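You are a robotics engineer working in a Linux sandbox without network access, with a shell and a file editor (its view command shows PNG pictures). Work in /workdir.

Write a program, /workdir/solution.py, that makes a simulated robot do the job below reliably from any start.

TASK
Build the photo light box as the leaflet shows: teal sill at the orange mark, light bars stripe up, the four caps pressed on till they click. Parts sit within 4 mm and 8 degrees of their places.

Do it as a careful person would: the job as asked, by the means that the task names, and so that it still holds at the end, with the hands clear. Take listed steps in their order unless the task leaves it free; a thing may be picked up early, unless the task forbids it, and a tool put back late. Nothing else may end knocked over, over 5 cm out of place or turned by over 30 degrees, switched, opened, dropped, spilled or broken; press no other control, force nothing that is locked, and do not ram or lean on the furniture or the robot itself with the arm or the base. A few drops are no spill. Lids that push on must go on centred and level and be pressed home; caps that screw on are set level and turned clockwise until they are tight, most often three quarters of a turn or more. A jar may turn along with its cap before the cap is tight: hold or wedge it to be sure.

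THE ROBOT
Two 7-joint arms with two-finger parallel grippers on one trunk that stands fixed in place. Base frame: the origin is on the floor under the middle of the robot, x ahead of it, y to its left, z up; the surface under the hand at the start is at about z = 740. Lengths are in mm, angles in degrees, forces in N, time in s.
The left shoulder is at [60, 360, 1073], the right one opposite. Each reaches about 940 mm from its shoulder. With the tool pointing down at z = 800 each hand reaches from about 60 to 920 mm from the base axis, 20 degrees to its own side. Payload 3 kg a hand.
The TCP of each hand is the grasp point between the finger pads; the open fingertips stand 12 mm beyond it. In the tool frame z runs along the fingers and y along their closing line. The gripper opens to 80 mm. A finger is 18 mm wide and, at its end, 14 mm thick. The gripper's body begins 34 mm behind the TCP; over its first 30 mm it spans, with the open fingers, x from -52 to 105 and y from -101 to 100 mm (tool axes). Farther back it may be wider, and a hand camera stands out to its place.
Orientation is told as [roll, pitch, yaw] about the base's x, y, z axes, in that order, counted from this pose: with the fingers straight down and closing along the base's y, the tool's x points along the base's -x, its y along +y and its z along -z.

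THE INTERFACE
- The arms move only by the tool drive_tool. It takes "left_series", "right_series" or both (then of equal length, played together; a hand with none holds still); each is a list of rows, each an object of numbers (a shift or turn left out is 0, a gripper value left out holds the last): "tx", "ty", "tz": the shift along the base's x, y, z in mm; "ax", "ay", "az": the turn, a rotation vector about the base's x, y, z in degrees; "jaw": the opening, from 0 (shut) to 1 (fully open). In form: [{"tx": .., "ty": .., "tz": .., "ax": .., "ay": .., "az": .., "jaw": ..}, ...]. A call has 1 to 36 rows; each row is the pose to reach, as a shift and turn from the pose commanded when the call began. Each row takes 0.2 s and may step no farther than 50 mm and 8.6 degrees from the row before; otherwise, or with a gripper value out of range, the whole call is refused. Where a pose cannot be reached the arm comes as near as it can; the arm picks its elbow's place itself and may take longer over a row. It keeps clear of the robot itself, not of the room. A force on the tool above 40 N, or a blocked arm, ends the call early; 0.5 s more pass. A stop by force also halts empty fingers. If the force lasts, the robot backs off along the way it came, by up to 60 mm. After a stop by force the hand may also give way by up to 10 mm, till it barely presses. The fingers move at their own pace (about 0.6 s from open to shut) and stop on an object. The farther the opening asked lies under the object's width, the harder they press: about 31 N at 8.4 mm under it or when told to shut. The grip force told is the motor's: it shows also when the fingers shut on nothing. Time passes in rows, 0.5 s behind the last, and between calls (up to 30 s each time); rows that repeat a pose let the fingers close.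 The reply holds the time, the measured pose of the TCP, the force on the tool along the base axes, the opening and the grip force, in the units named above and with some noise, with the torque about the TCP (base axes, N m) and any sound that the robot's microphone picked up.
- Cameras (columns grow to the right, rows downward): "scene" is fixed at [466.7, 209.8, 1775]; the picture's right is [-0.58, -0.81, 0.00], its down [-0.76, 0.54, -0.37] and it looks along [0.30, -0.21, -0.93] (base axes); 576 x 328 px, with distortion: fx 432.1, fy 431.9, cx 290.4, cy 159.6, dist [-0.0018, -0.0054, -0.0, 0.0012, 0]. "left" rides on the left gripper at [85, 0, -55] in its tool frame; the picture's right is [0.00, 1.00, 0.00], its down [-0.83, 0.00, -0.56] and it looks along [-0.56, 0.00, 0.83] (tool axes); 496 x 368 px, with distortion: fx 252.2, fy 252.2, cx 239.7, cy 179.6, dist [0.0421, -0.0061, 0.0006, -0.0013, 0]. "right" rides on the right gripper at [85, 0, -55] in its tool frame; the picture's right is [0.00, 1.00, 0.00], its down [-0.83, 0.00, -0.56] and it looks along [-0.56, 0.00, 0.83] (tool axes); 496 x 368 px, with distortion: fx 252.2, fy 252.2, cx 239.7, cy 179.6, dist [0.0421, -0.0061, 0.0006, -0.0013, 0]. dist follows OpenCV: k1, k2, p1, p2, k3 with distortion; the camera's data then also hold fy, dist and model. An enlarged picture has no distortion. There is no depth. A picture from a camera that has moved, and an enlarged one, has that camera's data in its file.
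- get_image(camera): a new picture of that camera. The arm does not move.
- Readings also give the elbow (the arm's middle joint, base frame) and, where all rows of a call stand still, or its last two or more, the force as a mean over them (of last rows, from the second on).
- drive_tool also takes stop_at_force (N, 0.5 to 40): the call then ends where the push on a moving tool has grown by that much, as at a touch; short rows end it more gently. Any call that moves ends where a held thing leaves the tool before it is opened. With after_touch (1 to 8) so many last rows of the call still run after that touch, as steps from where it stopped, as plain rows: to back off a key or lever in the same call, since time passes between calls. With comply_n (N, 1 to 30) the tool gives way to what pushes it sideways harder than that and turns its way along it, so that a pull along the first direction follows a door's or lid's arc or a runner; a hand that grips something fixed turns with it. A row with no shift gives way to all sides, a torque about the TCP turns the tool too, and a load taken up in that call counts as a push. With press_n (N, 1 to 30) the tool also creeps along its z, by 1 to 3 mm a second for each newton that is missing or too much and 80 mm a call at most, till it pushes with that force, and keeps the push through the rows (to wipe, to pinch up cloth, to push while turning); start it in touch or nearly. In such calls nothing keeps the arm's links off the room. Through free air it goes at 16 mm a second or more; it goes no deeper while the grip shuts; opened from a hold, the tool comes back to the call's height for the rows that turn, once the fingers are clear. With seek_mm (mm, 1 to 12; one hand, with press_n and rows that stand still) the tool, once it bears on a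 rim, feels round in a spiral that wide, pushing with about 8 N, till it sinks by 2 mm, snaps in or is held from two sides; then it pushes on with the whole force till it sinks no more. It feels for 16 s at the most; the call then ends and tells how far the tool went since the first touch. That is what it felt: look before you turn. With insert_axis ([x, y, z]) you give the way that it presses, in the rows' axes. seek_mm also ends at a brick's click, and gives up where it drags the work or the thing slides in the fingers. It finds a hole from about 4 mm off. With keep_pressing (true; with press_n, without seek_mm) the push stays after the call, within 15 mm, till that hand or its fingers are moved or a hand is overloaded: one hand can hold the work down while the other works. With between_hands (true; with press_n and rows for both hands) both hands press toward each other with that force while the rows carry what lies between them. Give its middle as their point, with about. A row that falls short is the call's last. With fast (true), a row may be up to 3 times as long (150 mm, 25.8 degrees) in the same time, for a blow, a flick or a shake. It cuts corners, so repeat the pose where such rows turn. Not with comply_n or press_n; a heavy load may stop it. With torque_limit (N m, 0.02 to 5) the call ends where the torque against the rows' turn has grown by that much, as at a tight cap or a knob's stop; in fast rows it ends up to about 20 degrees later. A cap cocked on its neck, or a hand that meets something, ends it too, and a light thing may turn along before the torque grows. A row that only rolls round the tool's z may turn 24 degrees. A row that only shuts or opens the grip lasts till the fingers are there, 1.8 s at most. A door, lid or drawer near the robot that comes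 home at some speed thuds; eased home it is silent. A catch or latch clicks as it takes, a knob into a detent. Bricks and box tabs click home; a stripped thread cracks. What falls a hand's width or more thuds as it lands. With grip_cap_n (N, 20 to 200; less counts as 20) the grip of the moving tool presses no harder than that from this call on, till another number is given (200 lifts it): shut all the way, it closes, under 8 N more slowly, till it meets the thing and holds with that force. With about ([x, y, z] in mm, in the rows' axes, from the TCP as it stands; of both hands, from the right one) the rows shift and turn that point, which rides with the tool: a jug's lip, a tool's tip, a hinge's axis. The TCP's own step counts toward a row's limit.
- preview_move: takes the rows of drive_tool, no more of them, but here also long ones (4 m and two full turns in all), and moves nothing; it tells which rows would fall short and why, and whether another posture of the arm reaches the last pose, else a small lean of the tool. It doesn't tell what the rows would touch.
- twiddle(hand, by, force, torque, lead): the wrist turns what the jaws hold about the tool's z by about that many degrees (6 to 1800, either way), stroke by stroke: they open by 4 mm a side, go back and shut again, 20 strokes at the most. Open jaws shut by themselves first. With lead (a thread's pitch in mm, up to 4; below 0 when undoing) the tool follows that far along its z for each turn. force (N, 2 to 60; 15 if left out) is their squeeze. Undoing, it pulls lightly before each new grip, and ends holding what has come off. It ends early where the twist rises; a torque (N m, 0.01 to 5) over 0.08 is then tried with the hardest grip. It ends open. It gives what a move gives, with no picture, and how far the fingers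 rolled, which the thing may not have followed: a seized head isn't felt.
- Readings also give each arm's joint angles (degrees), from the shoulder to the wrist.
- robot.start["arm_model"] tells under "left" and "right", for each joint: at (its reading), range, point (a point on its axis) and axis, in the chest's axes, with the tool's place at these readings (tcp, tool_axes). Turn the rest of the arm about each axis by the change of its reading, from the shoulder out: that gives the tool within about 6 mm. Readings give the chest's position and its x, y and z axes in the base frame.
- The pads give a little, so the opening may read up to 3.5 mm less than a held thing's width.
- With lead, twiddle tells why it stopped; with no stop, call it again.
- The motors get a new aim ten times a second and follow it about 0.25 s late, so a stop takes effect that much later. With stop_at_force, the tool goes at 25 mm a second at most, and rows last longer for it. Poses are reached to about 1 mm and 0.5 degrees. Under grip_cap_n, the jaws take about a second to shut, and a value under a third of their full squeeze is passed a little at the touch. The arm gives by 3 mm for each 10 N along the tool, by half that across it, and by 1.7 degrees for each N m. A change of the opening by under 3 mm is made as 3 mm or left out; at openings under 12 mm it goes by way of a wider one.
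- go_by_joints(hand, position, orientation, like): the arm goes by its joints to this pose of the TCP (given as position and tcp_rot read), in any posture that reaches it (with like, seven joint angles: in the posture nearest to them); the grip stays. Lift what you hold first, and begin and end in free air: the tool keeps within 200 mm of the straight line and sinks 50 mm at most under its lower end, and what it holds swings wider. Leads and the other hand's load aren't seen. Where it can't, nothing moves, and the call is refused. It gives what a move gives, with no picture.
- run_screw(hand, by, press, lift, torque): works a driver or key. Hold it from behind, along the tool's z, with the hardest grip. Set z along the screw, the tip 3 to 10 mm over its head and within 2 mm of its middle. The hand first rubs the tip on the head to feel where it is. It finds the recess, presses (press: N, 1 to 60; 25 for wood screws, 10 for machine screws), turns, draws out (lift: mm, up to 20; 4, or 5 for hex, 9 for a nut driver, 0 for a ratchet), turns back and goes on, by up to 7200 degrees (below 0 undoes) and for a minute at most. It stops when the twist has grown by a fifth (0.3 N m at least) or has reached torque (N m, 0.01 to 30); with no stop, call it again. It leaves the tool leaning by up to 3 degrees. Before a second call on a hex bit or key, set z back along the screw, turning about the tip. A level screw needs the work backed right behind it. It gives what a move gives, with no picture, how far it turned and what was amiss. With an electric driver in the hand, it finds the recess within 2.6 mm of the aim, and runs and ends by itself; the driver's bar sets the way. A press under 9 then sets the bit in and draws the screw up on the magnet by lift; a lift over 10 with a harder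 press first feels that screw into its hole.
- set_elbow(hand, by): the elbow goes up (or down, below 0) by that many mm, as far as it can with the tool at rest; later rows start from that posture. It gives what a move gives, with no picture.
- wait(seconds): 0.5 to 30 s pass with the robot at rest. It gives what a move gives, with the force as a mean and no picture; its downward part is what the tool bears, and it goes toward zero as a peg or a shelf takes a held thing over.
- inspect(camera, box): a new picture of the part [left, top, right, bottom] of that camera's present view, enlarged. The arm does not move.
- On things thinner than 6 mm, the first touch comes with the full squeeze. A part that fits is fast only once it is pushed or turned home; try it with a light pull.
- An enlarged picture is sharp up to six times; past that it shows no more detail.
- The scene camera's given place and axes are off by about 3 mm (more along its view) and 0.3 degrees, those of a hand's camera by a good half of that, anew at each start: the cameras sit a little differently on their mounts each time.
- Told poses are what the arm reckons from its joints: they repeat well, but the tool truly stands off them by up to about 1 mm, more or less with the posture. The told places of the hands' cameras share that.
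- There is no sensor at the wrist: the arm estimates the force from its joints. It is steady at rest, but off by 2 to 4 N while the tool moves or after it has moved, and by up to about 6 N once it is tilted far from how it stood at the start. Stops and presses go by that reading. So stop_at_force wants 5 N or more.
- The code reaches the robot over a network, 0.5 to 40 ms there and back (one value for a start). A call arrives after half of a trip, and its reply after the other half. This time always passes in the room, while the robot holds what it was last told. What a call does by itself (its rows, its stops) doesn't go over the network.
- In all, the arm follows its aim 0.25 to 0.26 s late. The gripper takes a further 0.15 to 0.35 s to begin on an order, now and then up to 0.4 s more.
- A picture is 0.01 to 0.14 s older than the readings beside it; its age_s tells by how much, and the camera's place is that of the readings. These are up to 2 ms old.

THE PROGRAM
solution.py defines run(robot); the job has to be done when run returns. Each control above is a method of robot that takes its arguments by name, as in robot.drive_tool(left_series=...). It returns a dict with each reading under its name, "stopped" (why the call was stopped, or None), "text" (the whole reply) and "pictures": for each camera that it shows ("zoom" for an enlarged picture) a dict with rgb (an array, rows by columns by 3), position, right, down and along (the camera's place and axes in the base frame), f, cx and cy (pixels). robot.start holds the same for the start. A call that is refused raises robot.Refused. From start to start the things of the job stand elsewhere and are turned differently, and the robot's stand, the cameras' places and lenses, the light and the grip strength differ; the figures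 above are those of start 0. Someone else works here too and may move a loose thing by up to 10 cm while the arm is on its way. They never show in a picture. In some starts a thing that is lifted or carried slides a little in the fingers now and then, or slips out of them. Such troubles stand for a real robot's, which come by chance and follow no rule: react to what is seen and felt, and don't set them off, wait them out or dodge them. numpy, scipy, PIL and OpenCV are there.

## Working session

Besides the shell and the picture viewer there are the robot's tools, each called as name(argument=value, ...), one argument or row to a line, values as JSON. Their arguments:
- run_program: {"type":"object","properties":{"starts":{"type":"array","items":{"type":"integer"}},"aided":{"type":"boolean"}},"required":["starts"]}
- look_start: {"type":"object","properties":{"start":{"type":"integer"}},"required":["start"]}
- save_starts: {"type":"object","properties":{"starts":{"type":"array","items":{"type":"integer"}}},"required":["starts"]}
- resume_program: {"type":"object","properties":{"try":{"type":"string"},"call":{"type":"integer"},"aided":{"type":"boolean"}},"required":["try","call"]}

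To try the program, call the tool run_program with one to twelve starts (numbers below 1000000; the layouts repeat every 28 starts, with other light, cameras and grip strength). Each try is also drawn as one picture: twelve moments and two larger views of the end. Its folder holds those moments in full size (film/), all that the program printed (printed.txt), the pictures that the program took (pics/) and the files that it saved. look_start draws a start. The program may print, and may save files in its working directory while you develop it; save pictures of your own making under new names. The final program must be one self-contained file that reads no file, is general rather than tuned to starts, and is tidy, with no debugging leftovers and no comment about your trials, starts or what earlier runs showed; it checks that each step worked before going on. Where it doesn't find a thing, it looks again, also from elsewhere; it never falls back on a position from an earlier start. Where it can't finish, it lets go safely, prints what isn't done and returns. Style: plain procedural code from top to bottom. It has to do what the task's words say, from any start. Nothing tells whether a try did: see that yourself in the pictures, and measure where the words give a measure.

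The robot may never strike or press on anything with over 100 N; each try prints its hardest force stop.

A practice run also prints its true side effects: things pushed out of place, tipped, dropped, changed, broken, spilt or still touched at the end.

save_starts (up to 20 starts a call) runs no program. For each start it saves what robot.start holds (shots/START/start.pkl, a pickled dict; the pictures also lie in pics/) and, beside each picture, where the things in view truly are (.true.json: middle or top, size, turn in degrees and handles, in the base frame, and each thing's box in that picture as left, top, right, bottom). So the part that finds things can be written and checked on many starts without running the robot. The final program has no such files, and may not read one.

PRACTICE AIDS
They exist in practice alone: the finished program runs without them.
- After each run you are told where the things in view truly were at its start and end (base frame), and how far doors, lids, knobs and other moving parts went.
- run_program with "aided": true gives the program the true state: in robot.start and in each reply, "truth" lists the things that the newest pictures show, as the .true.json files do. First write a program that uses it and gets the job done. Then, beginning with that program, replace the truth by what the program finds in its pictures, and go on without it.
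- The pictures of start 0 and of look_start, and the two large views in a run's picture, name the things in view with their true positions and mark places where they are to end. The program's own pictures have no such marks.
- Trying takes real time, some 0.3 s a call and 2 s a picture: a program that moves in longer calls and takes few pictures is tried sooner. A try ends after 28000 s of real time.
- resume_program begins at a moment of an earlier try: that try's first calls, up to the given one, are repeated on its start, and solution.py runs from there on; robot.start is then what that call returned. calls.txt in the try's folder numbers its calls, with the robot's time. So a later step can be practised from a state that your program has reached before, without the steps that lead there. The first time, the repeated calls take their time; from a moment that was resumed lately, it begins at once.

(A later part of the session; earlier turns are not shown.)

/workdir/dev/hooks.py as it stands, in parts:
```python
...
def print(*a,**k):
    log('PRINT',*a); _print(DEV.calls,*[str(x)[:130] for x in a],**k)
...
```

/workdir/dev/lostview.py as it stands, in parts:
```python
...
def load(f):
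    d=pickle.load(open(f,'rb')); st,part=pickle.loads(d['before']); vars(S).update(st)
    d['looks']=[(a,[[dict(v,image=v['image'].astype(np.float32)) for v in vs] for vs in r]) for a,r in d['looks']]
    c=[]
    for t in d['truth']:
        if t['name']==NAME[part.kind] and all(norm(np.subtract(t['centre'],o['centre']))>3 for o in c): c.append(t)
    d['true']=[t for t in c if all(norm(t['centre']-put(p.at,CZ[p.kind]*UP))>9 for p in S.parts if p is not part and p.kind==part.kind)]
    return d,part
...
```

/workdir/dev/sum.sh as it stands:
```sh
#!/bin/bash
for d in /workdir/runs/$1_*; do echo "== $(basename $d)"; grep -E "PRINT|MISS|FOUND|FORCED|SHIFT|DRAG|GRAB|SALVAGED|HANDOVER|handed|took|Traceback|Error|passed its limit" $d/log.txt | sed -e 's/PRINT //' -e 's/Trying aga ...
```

```bash
cd /workdir; dev/sum.sh 073 | sed -e "s/('err', (\[.*\]),/tt/" | cut -c1-110
```

```text
== 073_start300
FORCED DROP plinth 2 116
FOUND plinth [607.74   2.63 784.17] tilt 0 77s tt 0)
   MISS 442
again 454 the diffuser did not go in
  choose took 5s
FORCED DROP rail 11 534
FOUND rail [590.45 273.37 760.81] tilt 1 75s tt 0)
FORCED DROP bar 2 657
FOUND bar [ 659.22 -175.03  753.46] tilt 4 199s tt 0)
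GRAB bar right cost 23 skew 0 lean 40 depth 7 rise 0 upright True open 33 tooltilt 40 edge [ 586.58 -182.18  7
SALVAGED 749
FOUND bar [677.8  186.46 754.2 ] tilt 3 109s tt 0)
FORCED DROP cap 22 957
FOUND cap [583.11   4.43 893.41] tilt 179 87s tt 180)
SHIFT cap left 8.2 -135 [-6.36  0.    0.64] 0 0
FOUND cap [615.4  145.51 759.41] tilt 90 40s tt 90)
SHIFT cap right 37.7 -90 [-6.  0.  7.] 0 0
FOUND cap [590.92 166.74 758.14] tilt 90 43s tt 90)
SHIFT cap left 9.0 -45 [-6.36  0.   13.36] 0 0
FOUND cap [615.88 187.47 756.79] tilt 1 42s tt 0)
FORCED DROP roof 23 1254
FOUND roof [ 603.89 -233.56  774.84] tilt 0 14s tt 180)
again 1317 the roof is not where it was
FOUND roof [ 603.78 -233.21  774.17] tilt 0 16s tt 180)
again 1381 the roof is not where it was
FOUND roof [ 603.7  -233.45  774.63] tilt 0 16s tt 180)
again 1445 the roof is not where it was
FOUND roof [ 603.68 -233.28  774.5 ] tilt 1 14s tt 180)
again 1512 the roof is not where it was
GAVE UP ('roof',) 1512
Stopped, as the roof is not where it was. Not yet in place: roof.
== 073_start301
  choose took 6s
FORCED DROP sill 20 399
FOUND sill [612.97  23.92 749.78] tilt 89 34s tt 90)
  choose took 20s
DRAG sill left by [-35.8   27.26   0.  ] open 0 tooltilt 0 call 436
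FOUND sill [586.34  47.18 749.19] tilt 93 74s tt 90)
  choose took 48s
DRAG sill right by [37.22 25.28  0.  ] open 0 tooltilt 18 call 479
FOUND sill [616.2   67.47 750.3 ] tilt 88 51s tt 90)
  choose took 26s
DRAG sill left by [-43.96  -9.63   0.  ] open 0 tooltilt 0 call 523
FOUND sill [584.26  60.41 750.36] tilt 91 93s tt 90)
  choose took 20s
GRAB sill right cost 53 skew -5 lean 20 depth 3 rise -0 upright False open 40 tooltilt 21 edge [569.05  49.89 
HANDOVER right 577
again 577 the hands cannot turn the sill over
HANDOVER right 579
again 579 the hands cannot turn the sill over
HANDOVER right 581
again 581 the hands cannot turn the sill over
HANDOVER right 583
again 583 the hands cannot turn the sill over
GAVE UP ('sill',) 583
Stopped, as the hands cannot turn the sill over. Not yet in place: sill, rail, bar, cap, roof.
== 073_start302
FORCED DROP plinth 13 110
FOUND plinth [633.26  35.83 783.72] tilt 0 71s tt 0)
  choose took 8s
FORCED DROP sill 14 458
FOUND sill [694.09 347.02 761.99] tilt 4 105s tt 5)
  choose took 5s
FORCED DROP cap 12 718
FOUND cap [ 702.4  -313.23  755.59] tilt 0 109s tt 0)
FORCED DROP cap 16 802
FOUND cap [ 632.29 -191.77  757.39] tilt 90 35s tt 90)
SHIFT cap right 35.8 -90 [-6.  0.  7.] 0 0
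FOUND cap [ 707.4  -212.47  757.69] tilt 90 44s tt 90)
SHIFT cap right 9.0 -45 [-6.36  0.   13.36] 0 0
FOUND cap [ 710.58 -212.44  755.3 ] tilt 1 46s tt 0)
FORCED DROP cap 18 987
FOUND cap [581.95  69.19 787.51] tilt 90 27s tt 0)
  choose took 9s
FOUND cap [568.69  75.52 780.58] tilt 71 36s tt 0)
  choose took 13s
stuck 1048
Stopped, as no hand can get at the cap. Not yet in place: cap, roof.
== 073_start303
FORCED DROP plinth 0 113
FOUND plinth [ 596.18 -106.79  783.75] tilt 0 74s tt 0)
  choose took 7s
FORCED DROP sill 16 450
FOUND sill [735.71 178.57 750.39] tilt 92 103s tt 90)
  choose took 14s
GRAB sill left cost 55 skew 0 lean 0 depth 3 rise 0 upright False open 39 tooltilt 2 edge [728.65 214.88 752.1
HANDOVER left 499
  handed 2.5
HANDOVER right 514
  handed 2.3
SALVAGED 539
FORCED DROP cap 19 844
FOUND cap [ 581.85 -200.01  747.36] tilt 0 35s tt 0)
FORCED DROP roof 23 946
again 1080 the roof was not found
again 1208 the roof was not found
again 1336 the roof was not found
again 1464 the roof was not found
GAVE UP ('roof',) 1464
Stopped, as the roof was not found. Not yet in place: roof.
== 073_start304
   MISS 180
again 181 the post did not go in
  choose took 7s
  choose took 5s
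FORCED DROP sill 23 405
FOUND sill [633.9  -64.21 858.14] tilt 71 37s tt 109)
GRAB sill left cost 20 skew 0 lean -20 depth 17 rise 0 upright True open 14 tooltilt 51 edge [633.88 -56.91 88
SALVAGED 469
FORCED DROP rail 14 512
FOUND rail [619.11 177.37 751.84] tilt 0 65s tt 0)
FORCED DROP bar 20 667
FOUND bar [ 574.88 -191.41  753.02] tilt 1 221s tt 0)
FORCED DROP cap 18 762
FOUND cap [ 713.2  -181.03  755.07] tilt 0 34s tt 0)
FORCED DROP roof 8 980
FOUND roof [ 800.6  -358.02  760.63] tilt 0 14s tt 0)
The light box is built.
== 073_start305
FORCED DROP plinth 6 115
FOUND plinth [675.91 134.09 760.84] tilt 0 83s tt 0)
FORCED DROP rail 24 509
FOUND rail [726.2  168.72 752.51] tilt 1 66s tt 180)
   MISS 610
again 611 the rail did not go in
FORCED DROP bar 12 654
FOUND bar [ 631.24 -199.47  753.25] tilt 2 195s tt 0)
FORCED DROP bar 22 712
again 882 the bar was not found
FOUND bar [638.79 -82.77 891.07] tilt 4 175s tt 0)
FORCED DROP cap 10 1053
FOUND cap [ 743.91 -243.68  755.56] tilt 0 39s tt 0)
FORCED DROP cap 9 1135
FOUND cap [ 696.85 -196.62  755.23] tilt 0 38s tt 0)
FORCED DROP roof 20 1311
FOUND roof [ 661.48 -164.47  772.95] tilt 15 13s tt 14)
The light box is built.
== 073_start306
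again 112 the base is not where it was
   MISS 412
again 424 the diffuser did not go in
FORCED DROP cap 11 693
FOUND cap [ 694.15 -524.26  755.65] tilt 1 54s tt 0)
FORCED DROP cap 7 816
FOUND cap [ 785.81 -385.95  755.61] tilt 1 104s tt 0)
The light box is built.
== 073_start307
FORCED DROP rail 6 470
FOUND rail [644.38 317.64 755.89] tilt 23 61s tt 157)
  choose took 10s
GRAB rail left cost 13 skew 20 lean 0 depth 7 rise 0 upright True open 36 tooltilt 3 edge [642.85 317.86 759.5
SALVAGED 519
FOUND rail [685.98 224.17 752.01] tilt 0 78s tt 180)
FORCED DROP cap 9 719
FOUND cap [ 703.35 -322.83  754.85] tilt 0 117s tt 0)
The light box is built.
```

```bash
cd /workdir && python3 - <<'E'
import pickle,numpy as np,cv2,glob
f=sorted(glob.glob('/workdir/runs/073_start302/lost*cap.pkl'),key=lambda s:int(s.split('_')[-2]))[-2]
d=pickle.load(open(f,'rb')); print(f,{(tuple(t['centre']),t['tilt']) for t in d['truth'] if 'cap' in t['name']})
ims=[]
for a,vs in d['looks'][:2]:
    for views in vs:
        for v in views: ims.append(cv2.resize(v['image'][...,::-1],(400,297)))
ims=ims[:6]; ims+=[ims[0]*0]*(-len(ims)%3)
cv2.imwrite('/tmp/e.png',np.vstack([np.hstack(ims[i:i+3]) for i in range(0,len(ims),3)]))
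E
grep -h "held thing left" -A1 runs/0[3-7]*/log.txt | grep -o "in row [0-9]*\|the [a-z]* slipped" | paste - - | awk '{print $5,$3}' | sort | awk '{a[$1]=a[$1]" "$2} END{for(k in a)print k,a[k]}'; grep "checkpoint" runs/073_start301/log.txt | tail -4
```

```text
/workdir/runs/073_start302/lost_991_cap.pkl {((583.0, -77.0, 903.0), 0)}
cap  4
rail  4 8
backdrop  4 5
row  15 17 17 17 23 7 9 slipped slipped slipped slipped slipped slipped slipped slipped slipped
roof  7
post  4 4 7
bar  4 4 5 6
== checkpoint found sill call 523 t 706.8
== checkpoint lost sill call 530 t 744.6
== checkpoint found sill call 564 t 783.8
== checkpoint gave up call 583 t 835.2
```

View /tmp/e.png

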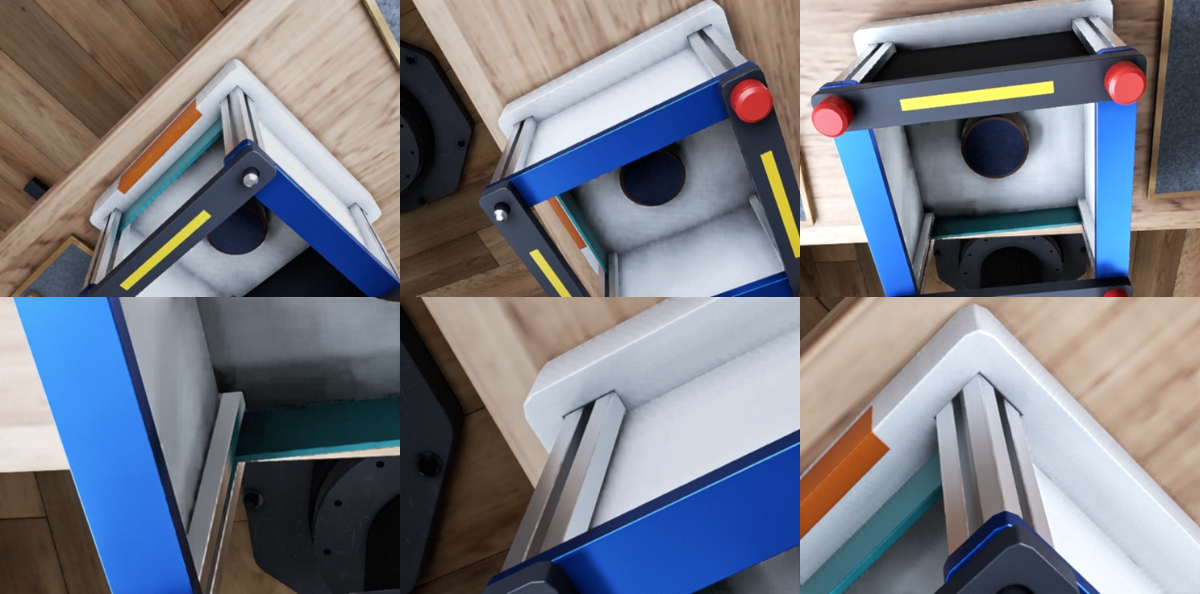

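```bash
cd /workdir && ls && ls src dev && wc -l src/*.py && cat dev/build.sh
```

```text
dev
m.png
m0.png
m1.png
m2.png
o1.txt
o2.txt
pics
runs
shots
solution.py
src
start0
dev:
bar2.py
bar3.py
bar_test.py
bench_plan.py
bias.py
build.sh
bundle.py
callpics.py
cap_mc.py
cap_old.txt
cap_redo.py
cap_room.py
cap_room2.py
cap_why.py
clear_test.py
corner.py
corr.pkl
drag_test.py
drops.py
dropview.py
ends.py
errs.py
fm.py
force.py
grab_stats.py
grab_test.py
grabs.sh
hooks.py
ih.py
ih2.py
inhand.py
lost_test.py
lostview.py
lt2.py
lt3.py
lt4.py
map.py
mini.py
missview.py
mont.py
moved_test.py
normtest.py
old_b.txt
old_c.txt
old_d.txt
old_r.txt
param.txt
pics.py
plan_test.py
recal.py
recall.py
resume.txt
rim.py
roof_test.py
shape.py
shift_test.py
slides.py
solution_v1.py
src_bak1
src_bak10
src_bak11
src_bak12
src_bak2
src_bak3
src_bak4
src_bak5
src_bak6
src_bak7
src_bak8
src_bak9
src_room
sub.py
sum.sh
sups.py
t1.py
t2.py
t3.py
t4.py
t5.py
t6.py
t7.py
t8.py
top_test.py
topview.py
vis0.py
wrist_err.py
x1.py
x10.py
x11.py
x12.py
x13.py
x14.py
x15.py
x16.py
x2.py
x3.py
x4.py
x5.py
x6.py
x7.py
x8.py
x9.py
y1.py

src:
a_doc.py
a_geom.py
b_parts.py
c_fit.py
d_arm.py
e_look.py
e_lost.py
f_plan.py
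g_build.py
h_run.py
    10 src/a_doc.py
   120 src/a_geom.py
   170 src/b_parts.py
   141 src/c_fit.py
   299 src/d_arm.py
   345 src/e_look.py
   212 src/e_lost.py
   342 src/f_plan.py
   516 src/g_build.py
   137 src/h_run.py
  2292 total
#!/bin/bash
cd /workdir; cat src/*.py > solution.py
for f in "$@"; do cat $f >> solution.py; done
python3 -c "import runpy;assert 'run' in runpy.run_path('solution.py');print('built')"
python3 -m pyflakes solution.py 2>/dev/null | grep -v "redefinition\|imported but" | head
```

```bash
cd /workdir && cat src/a_doc.py src/a_geom.py src/b_parts.py
```

```text
"""Builds the photo light box in the order of its leaflet.

The hands' cameras first find the base, its orange mark and the two trays. Then, part by part: a hand and a grip
are chosen, the part is measured from close by and taken, measured again between the fingers, lowered into its
place under a force limit and checked by sight. Caps are pressed till they click. A part that has been moved or
has slipped out is looked for, stood up again if need be, and put in afresh.

Lengths are in mm, angles in degrees, forces in N.
"""

from itertools import product
from types import SimpleNamespace

import cv2
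import numpy as np
from scipy.optimize import least_squares
from scipy.spatial.transform import Rotation

# ---------------------------------------------------------------- poses and solids
# A pose is a 4 x 4 matrix. A solid is (pose of its middle, half sizes, whether it is round).

UP = np.array([0.0, 0.0, 1.0])


def pose(place=(0, 0, 0), turn=(0, 0, 0)):
    T = np.eye(4)
    T[:3, :3] = cv2.Rodrigues(np.radians(np.array(turn, float)))[0]
    T[:3, 3] = place
    return T


def flat(place, yaw=0.0):
    return pose(place, (0, 0, yaw))


def spun(yaw):
    return flat((0, 0, 0), yaw)


def raised(T, height, way=UP):
    T = np.array(T)
    T[..., :3, 3] += height * way
    return T


def inv(T):
    return np.linalg.inv(T)


def put(T, points):
    return np.asarray(points, float) @ T[:3, :3].T + T[:3, 3]


def turn_of(T):
    return Rotation.from_matrix(T[:3, :3]).as_rotvec(degrees=True)


def yaw_of(T):
    return np.degrees(np.arctan2(T[1, 0], T[0, 0]))


def tilt_of(T):
    return np.degrees(np.arccos(np.clip(T[2, 2], -1, 1)))


def norm(v):
    return np.linalg.norm(v, axis=-1)


def unit(v):
    return v / np.maximum(norm(v), 1e-9)[..., None]


def dot(a, b):
    return (a * b).sum(-1, keepdims=True)


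def wrap(angle):
    return (angle + 180) % 360 - 180


def block(x, y, z):
    """A box from its three ranges; a single number stands for a range about zero."""
    ends = np.array([(-r, r) if np.isscalar(r) else sorted(r) for r in (x, y, z)], float)
    return pose(ends.mean(1)), (ends[:, 1] - ends[:, 0]) / 2, False


def drum(radius, z):
    return block(radius, radius, z)[:2] + (True,)


def moved(T, solids):
    return [(T @ at, half, is_round) for at, half, is_round in solids]


def gaps(poses, halves, solids):
    """For each set of boxes (poses: sets x boxes x 4 x 4), its least gap to the solids, up to 30 mm."""
    least = np.full(len(poses), 30.0)
    if not solids:
        return least
    others, sizes = np.array([s[0] for s in solids]), np.array([s[1] for s in solids])
    extent = np.einsum("pbij,bj->pbi", np.abs(poses[..., :3, :3]), halves)[:, :, None]
    extent = extent + np.einsum("sij,sj->si", np.abs(others[:, :3, :3]), sizes)
    apart = poses[:, :, None, :3, 3] - others[:, :3, 3]
    p, b, s = np.nonzero((np.abs(apart) - extent).max(-1) < 30)
    mine, theirs = poses[p, b, :3, :3].transpose(0, 2, 1), others[s, :3, :3].transpose(0, 2, 1)
    axes = np.concatenate([mine, theirs, np.cross(mine[:, :, None], theirs[:, None]).reshape(-1, 9, 3)], 1)
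    axes = axes / np.maximum(norm(axes), 1e-3)[..., None]
    gap = np.abs(axes @ apart[p, b, s][..., None]) - np.abs(axes @ mine.transpose(0, 2, 1)) @ halves[b][..., None]
    gap -= np.abs(axes @ theirs.transpose(0, 2, 1)) @ sizes[s][..., None]
    np.minimum.at(least, p, gap[..., 0].max(1, initial=-99))
    return least


def hidden(eye, points, solids, grow):
    """Which of the points lie behind one of the solids, grown by that much."""
    out = np.zeros(len(points), bool)
    for at, half, is_round in solids:
        start = (eye - at[:3, 3]) @ at[:3, :3]
        way = (points - eye) @ at[:3, :3] + 1e-9
        ends = np.stack([(-half - grow - start) / way, (half + grow - start) / way])
        enter, leave = ends.min(0).max(1), ends.max(0).min(1)
        if is_round:
            a, b = (way[:, :2] ** 2).sum(1), way[:, :2] @ start[:2]
            root = np.sqrt(np.maximum(b * b - a * (start[:2] @ start[:2] - (half[0] + grow) ** 2), 0))
            enter, leave = np.maximum(enter, (-b - root) / a), np.minimum(leave, (-b + root) / a)
        out |= np.maximum(enter, 0) < np.minimum(leave, 1)
    return out


# ---------------------------------------------------------------- the kit
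# Each part has its origin in the middle of its underside, z up and x along its length. An outline gives,
# for an eye in that frame, rows of (edge point, edge direction) and the solids that may hide them.

TABLE = 740.0
FELT = TABLE + 8
DECK = 32.0             # the top of the base
PITCH = 75.0            # from the middle of the base to a socket, along each side
SHOULDER = 131.7        # the length of a post without its pin
POST_LENGTH = 159.0
SOCKET_DEPTH = 26.0
POST_TOP = DECK - SOCKET_DEPTH + SHOULDER
SIGNS = (-1, 1)


def line(a, b, count):
    a, b = np.array(a, float), np.array(b, float)
    return np.c_[a + (b - a) * (np.arange(count)[:, None] + 0.5) / count, np.tile(unit(b - a), (count, 1))]


def rectangle(x, y, z, counts, trim, middle=(0, 0)):
    rows = np.vstack([line((trim - x, s * y, z), (x - trim, s * y, z), counts[0]) for s in SIGNS]
                     + [line((s * x, trim - y, z), (s * x, y - trim, z), counts[1]) for s in SIGNS])
    return rows + np.r_[middle, 0, 0, 0, 0]


def ring(radius, z, count, x=0.0):
    t = np.arange(count) * 2 * np.pi / count
    return np.c_[x + radius * np.cos(t), radius * np.sin(t), np.full(count, z), -np.sin(t), np.cos(t), 0 * t]


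def flanks(radius, z, count, eye):
    """The two lines along which the eye sees an upright cylinder end."""
    angles = np.arctan2(eye[1], eye[0]) + np.arccos(radius / max(norm(eye[:2]), radius)) * np.array(SIGNS)
    return np.vstack([line((x, y, z[0]), (x, y, z[1]), count)
                      for x, y in zip(radius * np.cos(angles), radius * np.sin(angles))])


def all_round(rows):
    return np.vstack([np.c_[put(T, rows[:, :3]), put(T, rows[:, 3:])]
                      for T in (spun(yaw) for yaw in (0, 90, 180, 270))])


def fixed(rows, solids=()):
    return lambda eye: (np.vstack(rows), solids)


def facing(rim, eye):
    """Which points of a rectangle about the origin lie over a side that the eye sees."""
    return dot(rim[:, :2] * (1 - np.abs(rim[:, 3:5])), eye[:2] - rim[:, :2])[:, 0] > 0


SOCKET_EDGES = rectangle(9.5, 9.5, DECK, (8, 8), 1.2, (PITCH, PITCH))
BASE_EDGES = [all_round(SOCKET_EDGES), line((-87.1, -48, DECK), (-87.1, 48, DECK), 20),
              *(line((-93.5, s * 49.75, DECK), (-88, s * 49.75, DECK), 3) for s in SIGNS)]
POST_EDGES = all_round(np.vstack(
    [line((9, 9, 3), (9, 9, SHOULDER - 2), 30), line((4.5, -1.8, SHOULDER), (4.5, 1.8, SHOULDER), 3)]
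    + [rows for s in SIGNS for rows in (line((9, s * 2.3, 3), (9, s * 2.3, SHOULDER - 2), 16),
                                        line((9, s * 2.8, SHOULDER), (9, s * 8.5, SHOULDER), 5),
                                        line((5, s * 2.3, SHOULDER), (8.5, s * 2.3, SHOULDER), 3),
                                        line((9, s * 2.8, 0), (9, s * 8.5, 0), 6))]))
POST_BODY = [block((i * 2.3, i * 9), (j * 2.3, j * 9), (0, SHOULDER)) for i in SIGNS for j in SIGNS] + [
    block(4.5, 4.5, (0, SHOULDER)), drum(4, (SHOULDER, POST_LENGTH - 2.3))]


def base_outline(eye):
    rim = rectangle(95, 95, DECK, (36, 36), 9)
    return np.vstack(BASE_EDGES + [rim[~facing(rim, eye)]]), ()


def pin_outline(eye):
    return np.vstack([ring(1.75, POST_LENGTH, 8), ring(4, POST_LENGTH - 2.3, 20),
                      flanks(4, (SHOULDER + 2, POST_LENGTH - 3), 9, eye)]), POST_BODY


def post_outline(eye):
    return np.vstack([POST_EDGES, pin_outline(eye)[0]]), POST_BODY


def round_outline(radius, top_radius, foot, rim, top, hole=4.5):
    return lambda eye: (np.vstack([ring(top_radius, top, 36), ring(radius, rim, 36), ring(radius, foot, 36),
                                   ring(hole, foot, 24), flanks(radius, (foot + 1, rim - 1), 6, eye)]),
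                        [drum(radius, (foot, rim))])


def slab_outline(height):
    return fixed([rectangle(69.45, 1.5, z, (24, 30), 0.4) for z in (0, height)]
                 + [line((i * 69.45, j * 1.5, 1), (i * 69.45, j * 1.5, height - 1), 14) for i in SIGNS for j in SIGNS],
                 [block(69.45, 1.5, (0, height))])


def beam_outline(height, above=(), below=()):
    """The edges of the face that the eye sees, with the marks on it; from the side, also the other face's near edge."""
    def outline(eye):
        z, marks = (height, above) if eye[2] > height / 2 else (0, below)
        rows = [rectangle(87, 11, z, (36, 8), 4), ring(4.7, z, 20, PITCH), ring(4.7, z, 20, -PITCH), *marks]
        if abs(eye[1]) > 1.5 * abs(eye[2]):
            rows.append(line((-83, 11 * np.sign(eye[1]), height - z), (83, 11 * np.sign(eye[1]), height - z), 36))
        return np.vstack(rows), ()
    return outline


def plinth_outline(eye):
    rows = [ring(24, 22, 48), ring(26, 22, 48), ring(27, 0, 48), flanks(27, (1, 20), 6, eye)]
    return np.vstack(rows), [drum(26.8, (0, 21))]


def roof_outline(eye):
    rows, knob = round_outline(11, 9.1, 14, 23.7, 26)(eye)
    rim = rectangle(84, 62, 8, (30, 24), 2)
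    rim[facing(rim, eye), 2] = 5
    return np.vstack([rim, rows[36:]]), knob


def kind(outline, solids, width, grip_height, turns, rest, tips):
    """width and grip_height: where the pads take it; turns: how many turns about z look alike;
    rest: its height on the tray; tips: its points that have to meet something."""
    return SimpleNamespace(outline=outline, solids=solids, width=width, grip_height=grip_height, turns=turns,
                           rest=rest, tips=np.array(tips, float))


MIDDLE, ENDS, HOLES = [(0, 0, 0)], [(-69.5, 0, 0), (69.5, 0, 0)], [(-PITCH, 0, 0), (PITCH, 0, 0)]
KINDS = dict(
    base=kind(base_outline, [block(95, 95, (0, DECK)), drum(5, (DECK, 44))], 10, 42, 1, TABLE, MIDDLE),
    plinth=kind(plinth_outline, [drum(27, (0, 22))], 54, 15, 24, FELT, MIDDLE),
    post=kind(post_outline, [block(9, 9, (0, SHOULDER)), drum(4, (SHOULDER, POST_LENGTH))], 18, 125, 4, FELT, MIDDLE),
    backdrop=kind(slab_outline(105), [block(69.5, 1.5, (0, 105))], 3, 95, 2, FELT, ENDS),
    diffuser=kind(slab_outline(105), [block(69.5, 1.5, (0, 105))], 3, 95, 2, FELT, ENDS),
    sill=kind(slab_outline(28), [block(69.5, 1.5, (0, 28))], 3, 19, 2, FELT, ENDS),
    rail=kind(beam_outline(8), [block(87, 11, (0, 8))], 22, 4, 2, FELT + 8, HOLES),
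    bar=kind(beam_outline(10, [rectangle(40.1, 3, 10, (16, 4), 0.7)], [rectangle(58, 6, 0, (20, 4), 0.7)]),
             [block(87, 11, (0, 10))], 22, 5, 2, FELT + 8, HOLES),
    cap=kind(round_outline(9, 7, 0.2, 12, 14), [drum(9, (0, 14))], 18, 10, 24, FELT, MIDDLE),
    roof=kind(roof_outline, [block(84, 62, (5, 8)), drum(11, (8, 26))], 22, 20, 2, FELT,
              [(-84, 0, 0), (84, 0, 0)]))
PANELS = ("backdrop", "diffuser")
SLABS = PANELS + ("sill",)
BEAMS = ("rail", "bar")

# The two trays, each named for the parts in its first two rests. x runs from the first rest to the back.
TRAYS = dict(
    rail=dict(x=(-20, 290), y=(-173, 107), loose=dict(plinth=1),
              holds=[("rail", 0, 0), ("rail", 52, 0), ("sill", 100.4, 21), ("diffuser", 150.4, 21),
                     ("diffuser", 205.4, 21), ("backdrop", 260.4, 21), ("post", 190, -146), ("post", 260, -146)]),
    bar=dict(x=(-20, 290), y=(-140, 140), loose=dict(cap=4, roof=1),
             holds=[("bar", 0, 0), ("bar", 52, 0), ("post", 190, 112), ("post", 260, 112)]))


def holder_solids(name):
    if name == "post":
        return [block(15, 15, (0, 17))]
    if name in SLABS:
        return [block((s * 38, s * 53), 8, (0, 11)) for s in SIGNS]
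    return [block((s * 38, s * 54), 10, (0, 8)) for s in SIGNS]


# The leaflet's steps: each kind of part and its places. The base's x runs from the orange mark to the back.
CORNERS = [(i * PITCH, j * PITCH) for i in SIGNS for j in SIGNS]
STEPS = dict(plinth=[flat((0, 0, DECK))],
             post=[flat((x, y, DECK - SOCKET_DEPTH)) for x, y in CORNERS],
             backdrop=[flat((PITCH, 0, DECK), 90)],
             diffuser=[flat((0, s * PITCH, DECK)) for s in SIGNS],
             sill=[flat((-PITCH, 0, DECK), 90)],
             rail=[flat((0, s * PITCH, POST_TOP)) for s in SIGNS],
             bar=[flat((s * PITCH, 0, POST_TOP + 8), 90) for s in SIGNS],
             cap=[flat((x, y, POST_TOP + 18)) for x, y in CORNERS],
             roof=[flat((0, 0, POST_TOP + 3), 90)])
LATEST = dict(plinth="backdrop", backdrop="rail", diffuser="rail")     # the step before which such a part has to be in
```

```bash
cd /workdir && cat src/c_fit.py src/d_arm.py
```

```text
# ---------------------------------------------------------------- fitting edges to pictures

def project(view, points):
    q = (np.asarray(points, float) - view["eye"][:3, 3]) @ view["eye"][:3, :3]
    depth = np.maximum(q[..., 2], 1e-3)
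    x, y = np.clip(q[..., 0] / depth, -3, 3), np.clip(q[..., 1] / depth, -3, 3)
    if view["dist"] is not None:
        k1, k2, p1, p2, k3 = view["dist"]
        r = np.minimum(x * x + y * y, 2)
        s = 1 + r * (k1 + r * (k2 + r * k3))
        x, y = x * s + 2 * p1 * x * y + p2 * (r + 2 * x * x), y * s + p1 * (r + 2 * y * y) + 2 * p2 * x * y
    return np.stack([x * view["f"] + view["cx"], y * view["f"] + view["cy"]], -1)


def inside(view, pixels, border):
    size = np.array(view["image"].shape[1::-1])
    return ((pixels > border) & (pixels < size - 1 - border)).all(-1)


def sample(image, pixels):
    pixels = pixels.astype(np.float32)
    return cv2.remap(image, pixels[..., 0], pixels[..., 1], cv2.INTER_LINEAR, borderMode=cv2.BORDER_REPLICATE)


def slopes(view, blur):
    """The picture's colour gradients along its rows and columns at that scale; if faint, against those about them."""
    blur = round(float(np.clip(blur, 0.7, 5)) * 2 + 0.01) / 2
    if blur not in view:
        image = cv2.GaussianBlur(view["image"], (0, 0), blur)
        view[blur] = [cv2.Sobel(image, cv2.CV_32F, a, 1 - a, ksize=1) * (blur + 0.5) for a in (1, 0)]
        if view.get("faint"):
            around = cv2.GaussianBlur(np.hypot(*norm(view[blur])), (0, 0), 12)
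            view[blur] = np.array(view[blur]) * 14 / (3 + around[..., None])
    return view[blur]


def edge_strength(view, blur, pixels, across):
    """The step in colour at these pixels, taken across each point's edge."""
    gx, gy = slopes(view, blur)
    return norm(sample(gx, pixels) * across[:, None, None, 0] + sample(gy, pixels) * across[:, None, None, 1])


def edge_points(view, outline, T):
    """The visible points of an outline: their pixels, normals and motion with the pose."""
    eye = view["eye"][:3, 3]
    rows, own = outline(put(inv(T), eye))
    world = put(T, rows[:, :3])
    pixels = project(view, world)
    keep = inside(view, pixels, 4)
    keep[keep] = ~(hidden(eye, world[keep], moved(T, own), -0.2) | hidden(eye, world[keep], view["cover"], 0.8))
    rows, pixels = rows[keep], pixels[keep]
    along = project(view, put(T, rows[:, :3] + 0.01 * rows[:, 3:])) - pixels
    along /= np.maximum(norm(along), 1e-9)[:, None]
    motion = np.stack([project(view, put(T @ pose(d[:3], d[3:]), rows[:, :3])) - pixels
                       for d in 0.01 * np.eye(6)], -1) * 100
    scale = view["f"] / np.median(norm(world[keep] - eye)) if keep.any() else 1.0
    return dict(view=view, rows=rows, pixels=pixels, along=along, across=along[:, ::-1] * (-1, 1), motion=motion,
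                scale=scale)


def nearest_edges(points, reach):
    """For each point, how far across its edge the picture's edge lies, and how clear that is."""
    reach = max(reach * points["scale"], 2.0)
    steps = np.arange(-np.ceil(reach) - 1, np.ceil(reach) + 1.1, 0.5)
    line = points["pixels"][:, None] + steps[None, :, None] * points["across"][:, None]
    stride = max(0.4 * points["scale"], 1.0) * points["along"][:, None]
    strength = sum(edge_strength(points["view"], 0.12 * points["scale"], line + k * stride, points["across"])
                   for k in (-1, 0, 1)) / 3
    before, middle, after = strength[:, :-2], strength[:, 1:-1], strength[:, 2:]
    merit = np.sqrt(middle) * ((middle >= before) & (middle > after)) / (1 + (steps[1:-1] / reach) ** 2)
    pick = np.arange(len(merit)), merit.argmax(1)
    bend = np.minimum(before[pick] - 2 * middle[pick] + after[pick], -1e-6)
    offset = steps[1:-1][pick[1]] + 0.25 * np.clip((before[pick] - after[pick]) / bend, -1, 1)
    return offset, np.clip((middle[pick] - 6) / 24, 0, 1) * (merit[pick] > 0)


def refine(views, outline, guess, spread, change, reaches):
    """Improves a change of pose by robust least squares; also gives the share of edges that agree."""
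    for reach in reaches:
        normal = np.diag(1 / np.maximum(spread, 1e-4) ** 2)
        pull = -normal @ change
        weight = count = 0.0
        for view in views:
            points = edge_points(view, outline, guess @ pose(change[:3], change[3:]))
            if not len(points["pixels"]):
                continue
            offset, clear = nearest_edges(points, reach)
            slope = np.einsum("ni,nij->nj", points["across"], points["motion"])
            noise = max(0.5, 0.12 * points["scale"])
            w = clear / (1 + (offset / max(noise, 0.35 * reach * points["scale"])) ** 2) / (2.5 * noise) ** 2
            normal += slope.T @ (slope * w[:, None])
            pull += slope.T @ (offset * w)
            weight += (clear * np.exp(-0.5 * (offset / (1.8 * noise)) ** 2)).sum()
            count += len(offset)
        change = change + np.linalg.solve(normal, pull)
    return change, weight / max(count, 12, 25 * len(views) - 25)


def about(outline, pivot):
    """The same outline, told in a frame that stands at the pivot."""
    back = inv(pivot)

    def turned(eye):
        rows, solids = outline(put(pivot, eye))
        return np.c_[put(back, rows[:, :3]), rows[:, 3:] @ back[:3, :3].T], moved(back, solids)
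    return turned


def fit(views, outline, guess, spread, search=None, pivot=np.eye(4)):
    """The pose near a guess at which an outline matches the pictures best.

    spread: how far the guess may be off (mm and degrees, in the pivot's axes); search: the same for a wider,
    coarse search that comes first. Gives the pose and the share of edges that agree.
    """
    spread, outline, guess = np.array(spread, float), about(outline, pivot), guess @ pivot
    starts = [np.zeros(6)]
    if search is not None:
        search = np.array(search, float)
        sets = [p for p in (edge_points(v, outline, guess) for v in views) if len(p["pixels"])]
        random = np.random.default_rng(0)
        tries, size = random.uniform(-1, 1, (3000, 6)) * search, search / 8
        for blur in (0.7, 0.4, 0.25):
            score = np.zeros(len(tries))
            for p in sets:
                some = slice(None, None, len(p["pixels"]) // 120 + 1)
                pixels = p["pixels"][some, None] + np.einsum("nij,kj->nki", p["motion"][some], tries)
                strength = edge_strength(p["view"], blur * p["scale"], pixels, p["across"][some])
                score += (strength / (strength + 40)).sum(0) * some.step
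            starts = []
            for candidate in tries[np.argsort(-score)[:400]]:
                if len(starts) < 5 and all((np.abs(candidate - s) > search / 6).any() for s in starts):
                    starts.append(candidate)
            tries = np.repeat(starts, 200, 0) + random.normal(size=(200 * len(starts), 6)) * size
            size = size / 2.5
        spread = np.maximum(spread, search)
    results = [refine(views, outline, guess, spread, s, (1.2, 0.8, 0.6)) for s in starts]
    change = max(results, key=lambda r: r[1])[0]
    change, support = refine(views, outline, guess, spread, change, (0.5, 0.4, 0.4))
    return guess @ pose(change[:3], change[3:]) @ inv(pivot), support


# ---------------------------------------------------------------- the arms

HANDS = ("left", "right")
SIDE = dict(left=1, right=-1)
DOWN = pose(turn=(0, 180, 0))           # the tool pointing down, its camera on the -x side
PAD = 3.2                               # the middle of the pads lies so far beyond the TCP
PAD_TIP = 8.8                           # and the fingertips so far beyond that
STRETCH_LIMIT = 712.0                   # from shoulder to wrist
TWIST_LIMIT = 158.0                     # the last joint, from the middle of its range
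PALM = [block(23, 103, (-34, -60)), block(32, 103, (-60, -104)), block((-53, -30), 16, (-44, -84)),
        (pose((94, 0, -67), (0, -34, 0)), np.array([13.0, 14, 13]), False),
        (pose((56, 0, -84), (0, -22, 0)), np.array([32.0, 7, 6]), False),
        block(45, 45, (-104, -255)), block(28, 92, (-104, -160))]

S = SimpleNamespace()                   # what is known of the robot and the things in this run


class Trouble(Exception):
    """A step did not work out."""


class Stuck(Trouble):
    """A part lies where no hand can take it."""


def act(name, **arguments):
    try:
        reply = getattr(S.robot, name)(**arguments)
    except S.robot.Refused as refusal:
        raise Trouble(f"{name} was refused: {refusal}") from None
    if "left_position" in reply:
        S.now = reply
    S.heard += [text for text in reply["text"].splitlines() if text.startswith("heard")]
    return reply


def tool(hand):
    T = pose(S.now[hand + "_position"])
    T[:3, :3] = Rotation.from_euler("xyz", S.now[hand + "_tcp_rot"], degrees=True).as_matrix()
    return T @ DOWN


def opening(hand):
    return S.now[hand + "_grip_width"]


def other_hand(hand):
    return HANDS[hand == "left"]


def thickness(part, in_hand):
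    """How thick the part is between the pads."""
    half = KINDS[part.kind].solids[0][1]
    return 2 * half[np.abs(in_hand[1, :3]).argmax()] if part.kind != "roof" else KINDS["roof"].width


def holding(hand, in_hand=None):
    return opening(hand) > max(thickness(S.held, S.held.in_hand if in_hand is None else in_hand) - 4, 1)


def finger_solids(width):
    return [solid for s in SIGNS for solid in (
        block(9.5, (s * (width / 2 - 1), s * (width / 2 + 14.5)), (-6, 12)),
        block(11, (s * (width / 2 + 5), s * (width / 2 + 21)), (-6, -16)),
        block(11, (s * (width / 2 + 8), s * (width / 2 + 27)), (-16, -34)))]


def posture(hand, tools):
    """For tool poses, with the elbow up: the arm's stretch, the last joint's twist, the wrist and the forearm."""
    z = tools[:, :3, 2]
    hub = tools[:, :3, 3] - 207 * z - S.shoulder[hand]
    forearm = unit(hub)
    for _ in range(3):
        outward = unit(forearm - dot(forearm, z) * z)
        wrist = hub - 88 * outward
        span, way = norm(wrist), unit(wrist)
        dip = np.arccos(np.clip((393 ** 2 + span ** 2 - 327 ** 2) / (786 * span), -1, 1))[:, None] + 0.21
        forearm = np.cos(dip) * way + np.sin(dip) * unit(way[:, 2:] * way - UP)
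    x = tools[:, :3, 0]
    twist = np.degrees(np.arctan2(dot(np.cross(outward, x), z), -dot(outward, x)))[:, 0]
    return span, wrap(twist + 45 * SIDE[hand]), wrist + S.shoulder[hand], way


def arm_boxes(hand, tools, solids):
    """The boxes of the solids that ride on the tool, and of the wrist and forearm, at these tool poses.

    The straighter the wrist is, the farther it may swing out to either side.
    """
    _, _, wrist, way = posture(hand, tools)
    link = np.tile(np.eye(4), (len(tools), 1, 1))
    along = unit(way - 0.2 * UP)
    across = unit(np.cross(UP, along))
    link[:, :3] = np.stack([along, across, np.cross(along, across), wrist - 90 * along], -1)
    swing = across * np.clip(110 * (dot(way, tools[:, :3, 2]) - 0.3), 0, 50)
    links = np.stack([raised(link, s, swing) for s in SIGNS], 1)
    poses = np.concatenate([tools[:, None] @ np.array([s[0] for s in solids]), links], 1)
    return poses, np.array([s[1] for s in solids] + [(155, 75, 58)] * 2)


def part_solids(leave_out=()):
    return [solid for part in S.parts if not (part.lost or any(part is other for other in (S.held, *leave_out)))
            for solid in moved(part.at, KINDS[part.kind].solids)]


def carried(hand):
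    return moved(S.held.in_hand, KINDS[S.held.kind].solids) if S.held and hand == S.busy else []


def clearance(hand, tools, width, load=(), leave_out=()):
    """How far the arm and its load stay from everything else at each of these tool poses."""
    other = other_hand(hand)
    poses, halves = arm_boxes(other, (parking(other) if other == S.busy else tool(other))[None], PALM)
    room = S.furniture + part_solids(leave_out) + [(at, half + 15, False) for at, half in zip(poses[0], halves)]
    return gaps(*arm_boxes(hand, np.array(tools), PALM + finger_solids(width) + list(load)), room)


def in_reach(hand, tools, spare=0.0):
    span, twist, _, _ = posture(hand, np.array(tools))
    return (span < STRETCH_LIMIT - spare) & (np.abs(twist) < TWIST_LIMIT - spare)


def drawn_in(hand, T):
    """The pose, shifted toward the shoulder as far as it takes to be well in reach."""
    inward = pose(4 * unit((S.shoulder[hand] - T[:3, 3]) * (1, 1, 0)))
    while posture(hand, T[None])[0][0] > STRETCH_LIMIT - 8:
        T = inward @ T
    return T


def coordinates(T):
    """Place, tilt and spin of a tool pose."""
    axis = np.cross(-UP, T[:3, 2])
    tilt = unit(axis) * np.degrees(np.arctan2(norm(axis), -T[2, 2]))
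    return np.r_[T[:3, 3], tilt[:2], yaw_of(pose(turn=-tilt) @ T @ DOWN)]


def between(start, end, step, eased=False, laps=0):
    """Tool poses from start to end, at most step mm apart, spinning the short way round and so many laps more."""
    a, b = coordinates(start), coordinates(end)
    b[5] = a[5] + wrap(b[5] - a[5]) + 360 * laps
    rows = max(norm(b[:3] - a[:3]) / step, (norm(b[3:5] - a[3:5]) + abs(b[5] - a[5])) / min(8, step), 0.5)
    count = int(np.ceil(rows * 1.3 if eased else rows))
    t = np.arange(1, count + 1) / count
    t = np.r_[t - 0.045 * np.sin(2 * np.pi * t), 1] if eased else t
    return [pose(c[:3], (c[3], c[4], 0)) @ spun(c[5]) @ DOWN for c in a + t[:, None] * (b - a)]


def through(start, stops, step, eased=False, laps=0):
    """Tool poses from start by way of the stops; the laps are made before the last leg."""
    poses = [start]
    for index, stop in enumerate(stops):
        poses += between(poses[-1], stop, step, eased, laps * (index == max(len(stops) - 2, 0)))
    return poses[1:]


def series(hand, start, poses):
    """The rows that take the hand from start through the poses; their turns run on past a half turn."""
    rows, last = [], np.zeros(3)
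    for T in poses:
        turn = turn_of(T @ inv(start))
        last = turn - 360 * unit(turn) * (norm(turn - last) > 180)
        rows.append(dict(zip(("tx", "ty", "tz", "ax", "ay", "az"), np.r_[(T - start)[:3, 3], last].tolist())))
    return {hand + "_series": rows}


def drive(hand, poses, **options):
    """Takes the tool through the poses; tells why it stopped early, if it did."""
    start = tool(hand)
    for first in range(0, len(poses), 36):
        reply = act("drive_tool", **series(hand, start, poses[first:first + 36]), **options)
        if S.held and not holding(S.busy):
            raise Trouble(f"the {S.held.kind} slipped out of the fingers")
        if reply["stopped"]:
            return reply["stopped"]
        start = poses[first:first + 36][-1]
    return None


def shift(hand, by, step, **options):
    start = tool(hand)
    return drive(hand, between(start, pose(by) @ start, step), **options)


def rest():
    act("wait", seconds=0.5)


def set_opening(hand, width):
    act("drive_tool", **{hand + "_series": [dict(jaw=float(np.clip(width / 80, 0, 1)))] * 2})


def follow(hand, stops, step, laps=0):
    """Moves through free air by way of these poses."""
    stopped = drive(hand, through(tool(hand), stops, step, True, laps))
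    if stopped:
        raise Trouble(f"the {hand} arm was stopped: {stopped}")
    if norm(tool(hand)[:3, 3] - stops[-1][:3, 3]) > 12 or norm(turn_of(inv(stops[-1]) @ tool(hand))) > 4:
        raise Trouble(f"the {hand} arm fell short")


def detours(hand, start, goal):
    """The stops of ways to the goal: straight, over ever greater heights, and these again after a step aside."""
    yield [goal]
    for first in [[]] + [[pose(put(spun(way), (25, 0, 0))) @ start] for way in range(0, 360, 45)]:
        for height in np.arange(max(start[2, 3], goal[2, 3]), 1200, 30):
            yield first + [drawn_in(hand, raised(T, height - T[2, 3])) for T in (*(first or [start]), goal)] + [goal]


def route(hand, goal, laps):
    """The stops by way of which the hand gets to the goal with room to spare, if there are such."""
    start, width, load = tool(hand), opening(hand), carried(hand)
    ends = clearance(hand, [start, goal], width, load)
    best, least = None, -12
    for stops in detours(hand, start, goal):
        if least >= (-3 if len(stops) == 4 else 0):
            break
        poses = np.array(through(start, stops, 12, False, laps))
        wanted = np.full(len(poses), 22.0)
        for end, gap in zip((start, goal), ends):
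            aside = norm(poses[:, :2, 3] - end[:2, 3]) + 2 * norm(poses[:, :3, 0] - end[:3, 0]) * 50
            wanted = np.minimum(wanted, gap - 1.5 + 0.25 * aside)
        spare = (clearance(hand, poses, width, load) - wanted).min()
        spare = min(spare, STRETCH_LIMIT + 4 - posture(hand, poses)[0].max())
        if spare > least:
            best, least = stops, spare
    return best


def shortfall(hand, stops, laps):
    """In how many rows the arm would fall short on that way, as the robot tells."""
    poses = through(tool(hand), stops, 40, False, laps)
    rows = series(hand, tool(hand), poses[::-(len(poses) // 36 + 1)][::-1])
    return len(act("preview_move", **rows)["text"].partition("fall short: row")[2].partition("(")[0].split())


def laps_to(hand, goal):
    """The two ways round to the goal. First is the one that suits the last joint; with a straight wrist, the short."""
    ends = np.array([tool(hand), goal])
    _, twist, _, way = posture(hand, ends)
    spins = np.degrees(np.arctan2(way[:, 1], way[:, 0])) + twist
    short = wrap(coordinates(goal)[5] - coordinates(ends[0])[5])
    laps = round((spins[1] - spins[0] - short) / 360) if dot(way, ends[:, :3, 2]).max() < 0.5 else 0
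    return laps, 0 if laps else -np.sign(short)


def go_to(hand, goal, step=42):
    """Takes the tool to the goal by a free way, best by one that the arm can keep to throughout."""
    best, least = None, np.inf
    for laps in laps_to(hand, goal):
        stops = least and route(hand, goal, laps)
        short = shortfall(hand, stops, laps) if stops else np.inf
        if short < least:
            best, least = (stops, step, laps), short
    if not best:
        raise Trouble(f"the {hand} hand has no free way")
    follow(hand, *best)


def parking(hand):
    return flat(S.shoulder[hand], 15 * SIDE[hand]) @ pose((590, 0, 0)) @ DOWN


def twisted(hand):
    return abs(S.now[hand + "_joint angles"][2]) > 25


def park(hand):
    """Takes a hand out of the way, and sets its arm upright again."""
    go_to(hand, parking(hand))
    if twisted(hand):
        act("go_by_joints", hand=hand, position=[float(v) for v in parking(hand)[:3, 3]],
            orientation=[0, 0, 15 * SIDE[hand]], like=[-15, 12, 0, 105, 0, 62, 0])
    if hand == S.busy:
        S.busy = None


def travel(hand, goal):
    if S.busy == other_hand(hand):
        park(S.busy)
    S.busy = hand
    go_to(hand, goal, 30 if S.held else 42)


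def align(hand, goal, points, tolerance):
    """Creeps up on a tool pose till these points of the tool are level with their places to the tolerance."""
    for attempt in range(10):
        now = tool(hand)
        error = put(goal, points) - put(now, points)
        turn = turn_of(goal @ inv(now))
        level = norm(error[:, :2]).max() < tolerance * (1 + attempt / 8)
        if level and abs(error[:, 2].mean()) < 1 and norm(turn) < 0.7:
            return
        middle = put(now, points).mean(0)
        turn = turn * (1 if norm(turn) > 0.45 else UP * (len(points) > 1))
        step = pose(middle + error.mean(0), turn) @ pose(-middle) @ now
        if drive(hand, between(now, step, 10) + [step], stop_at_force=18):
            raise Trouble(f"the {hand} arm was stopped while lining up")
```

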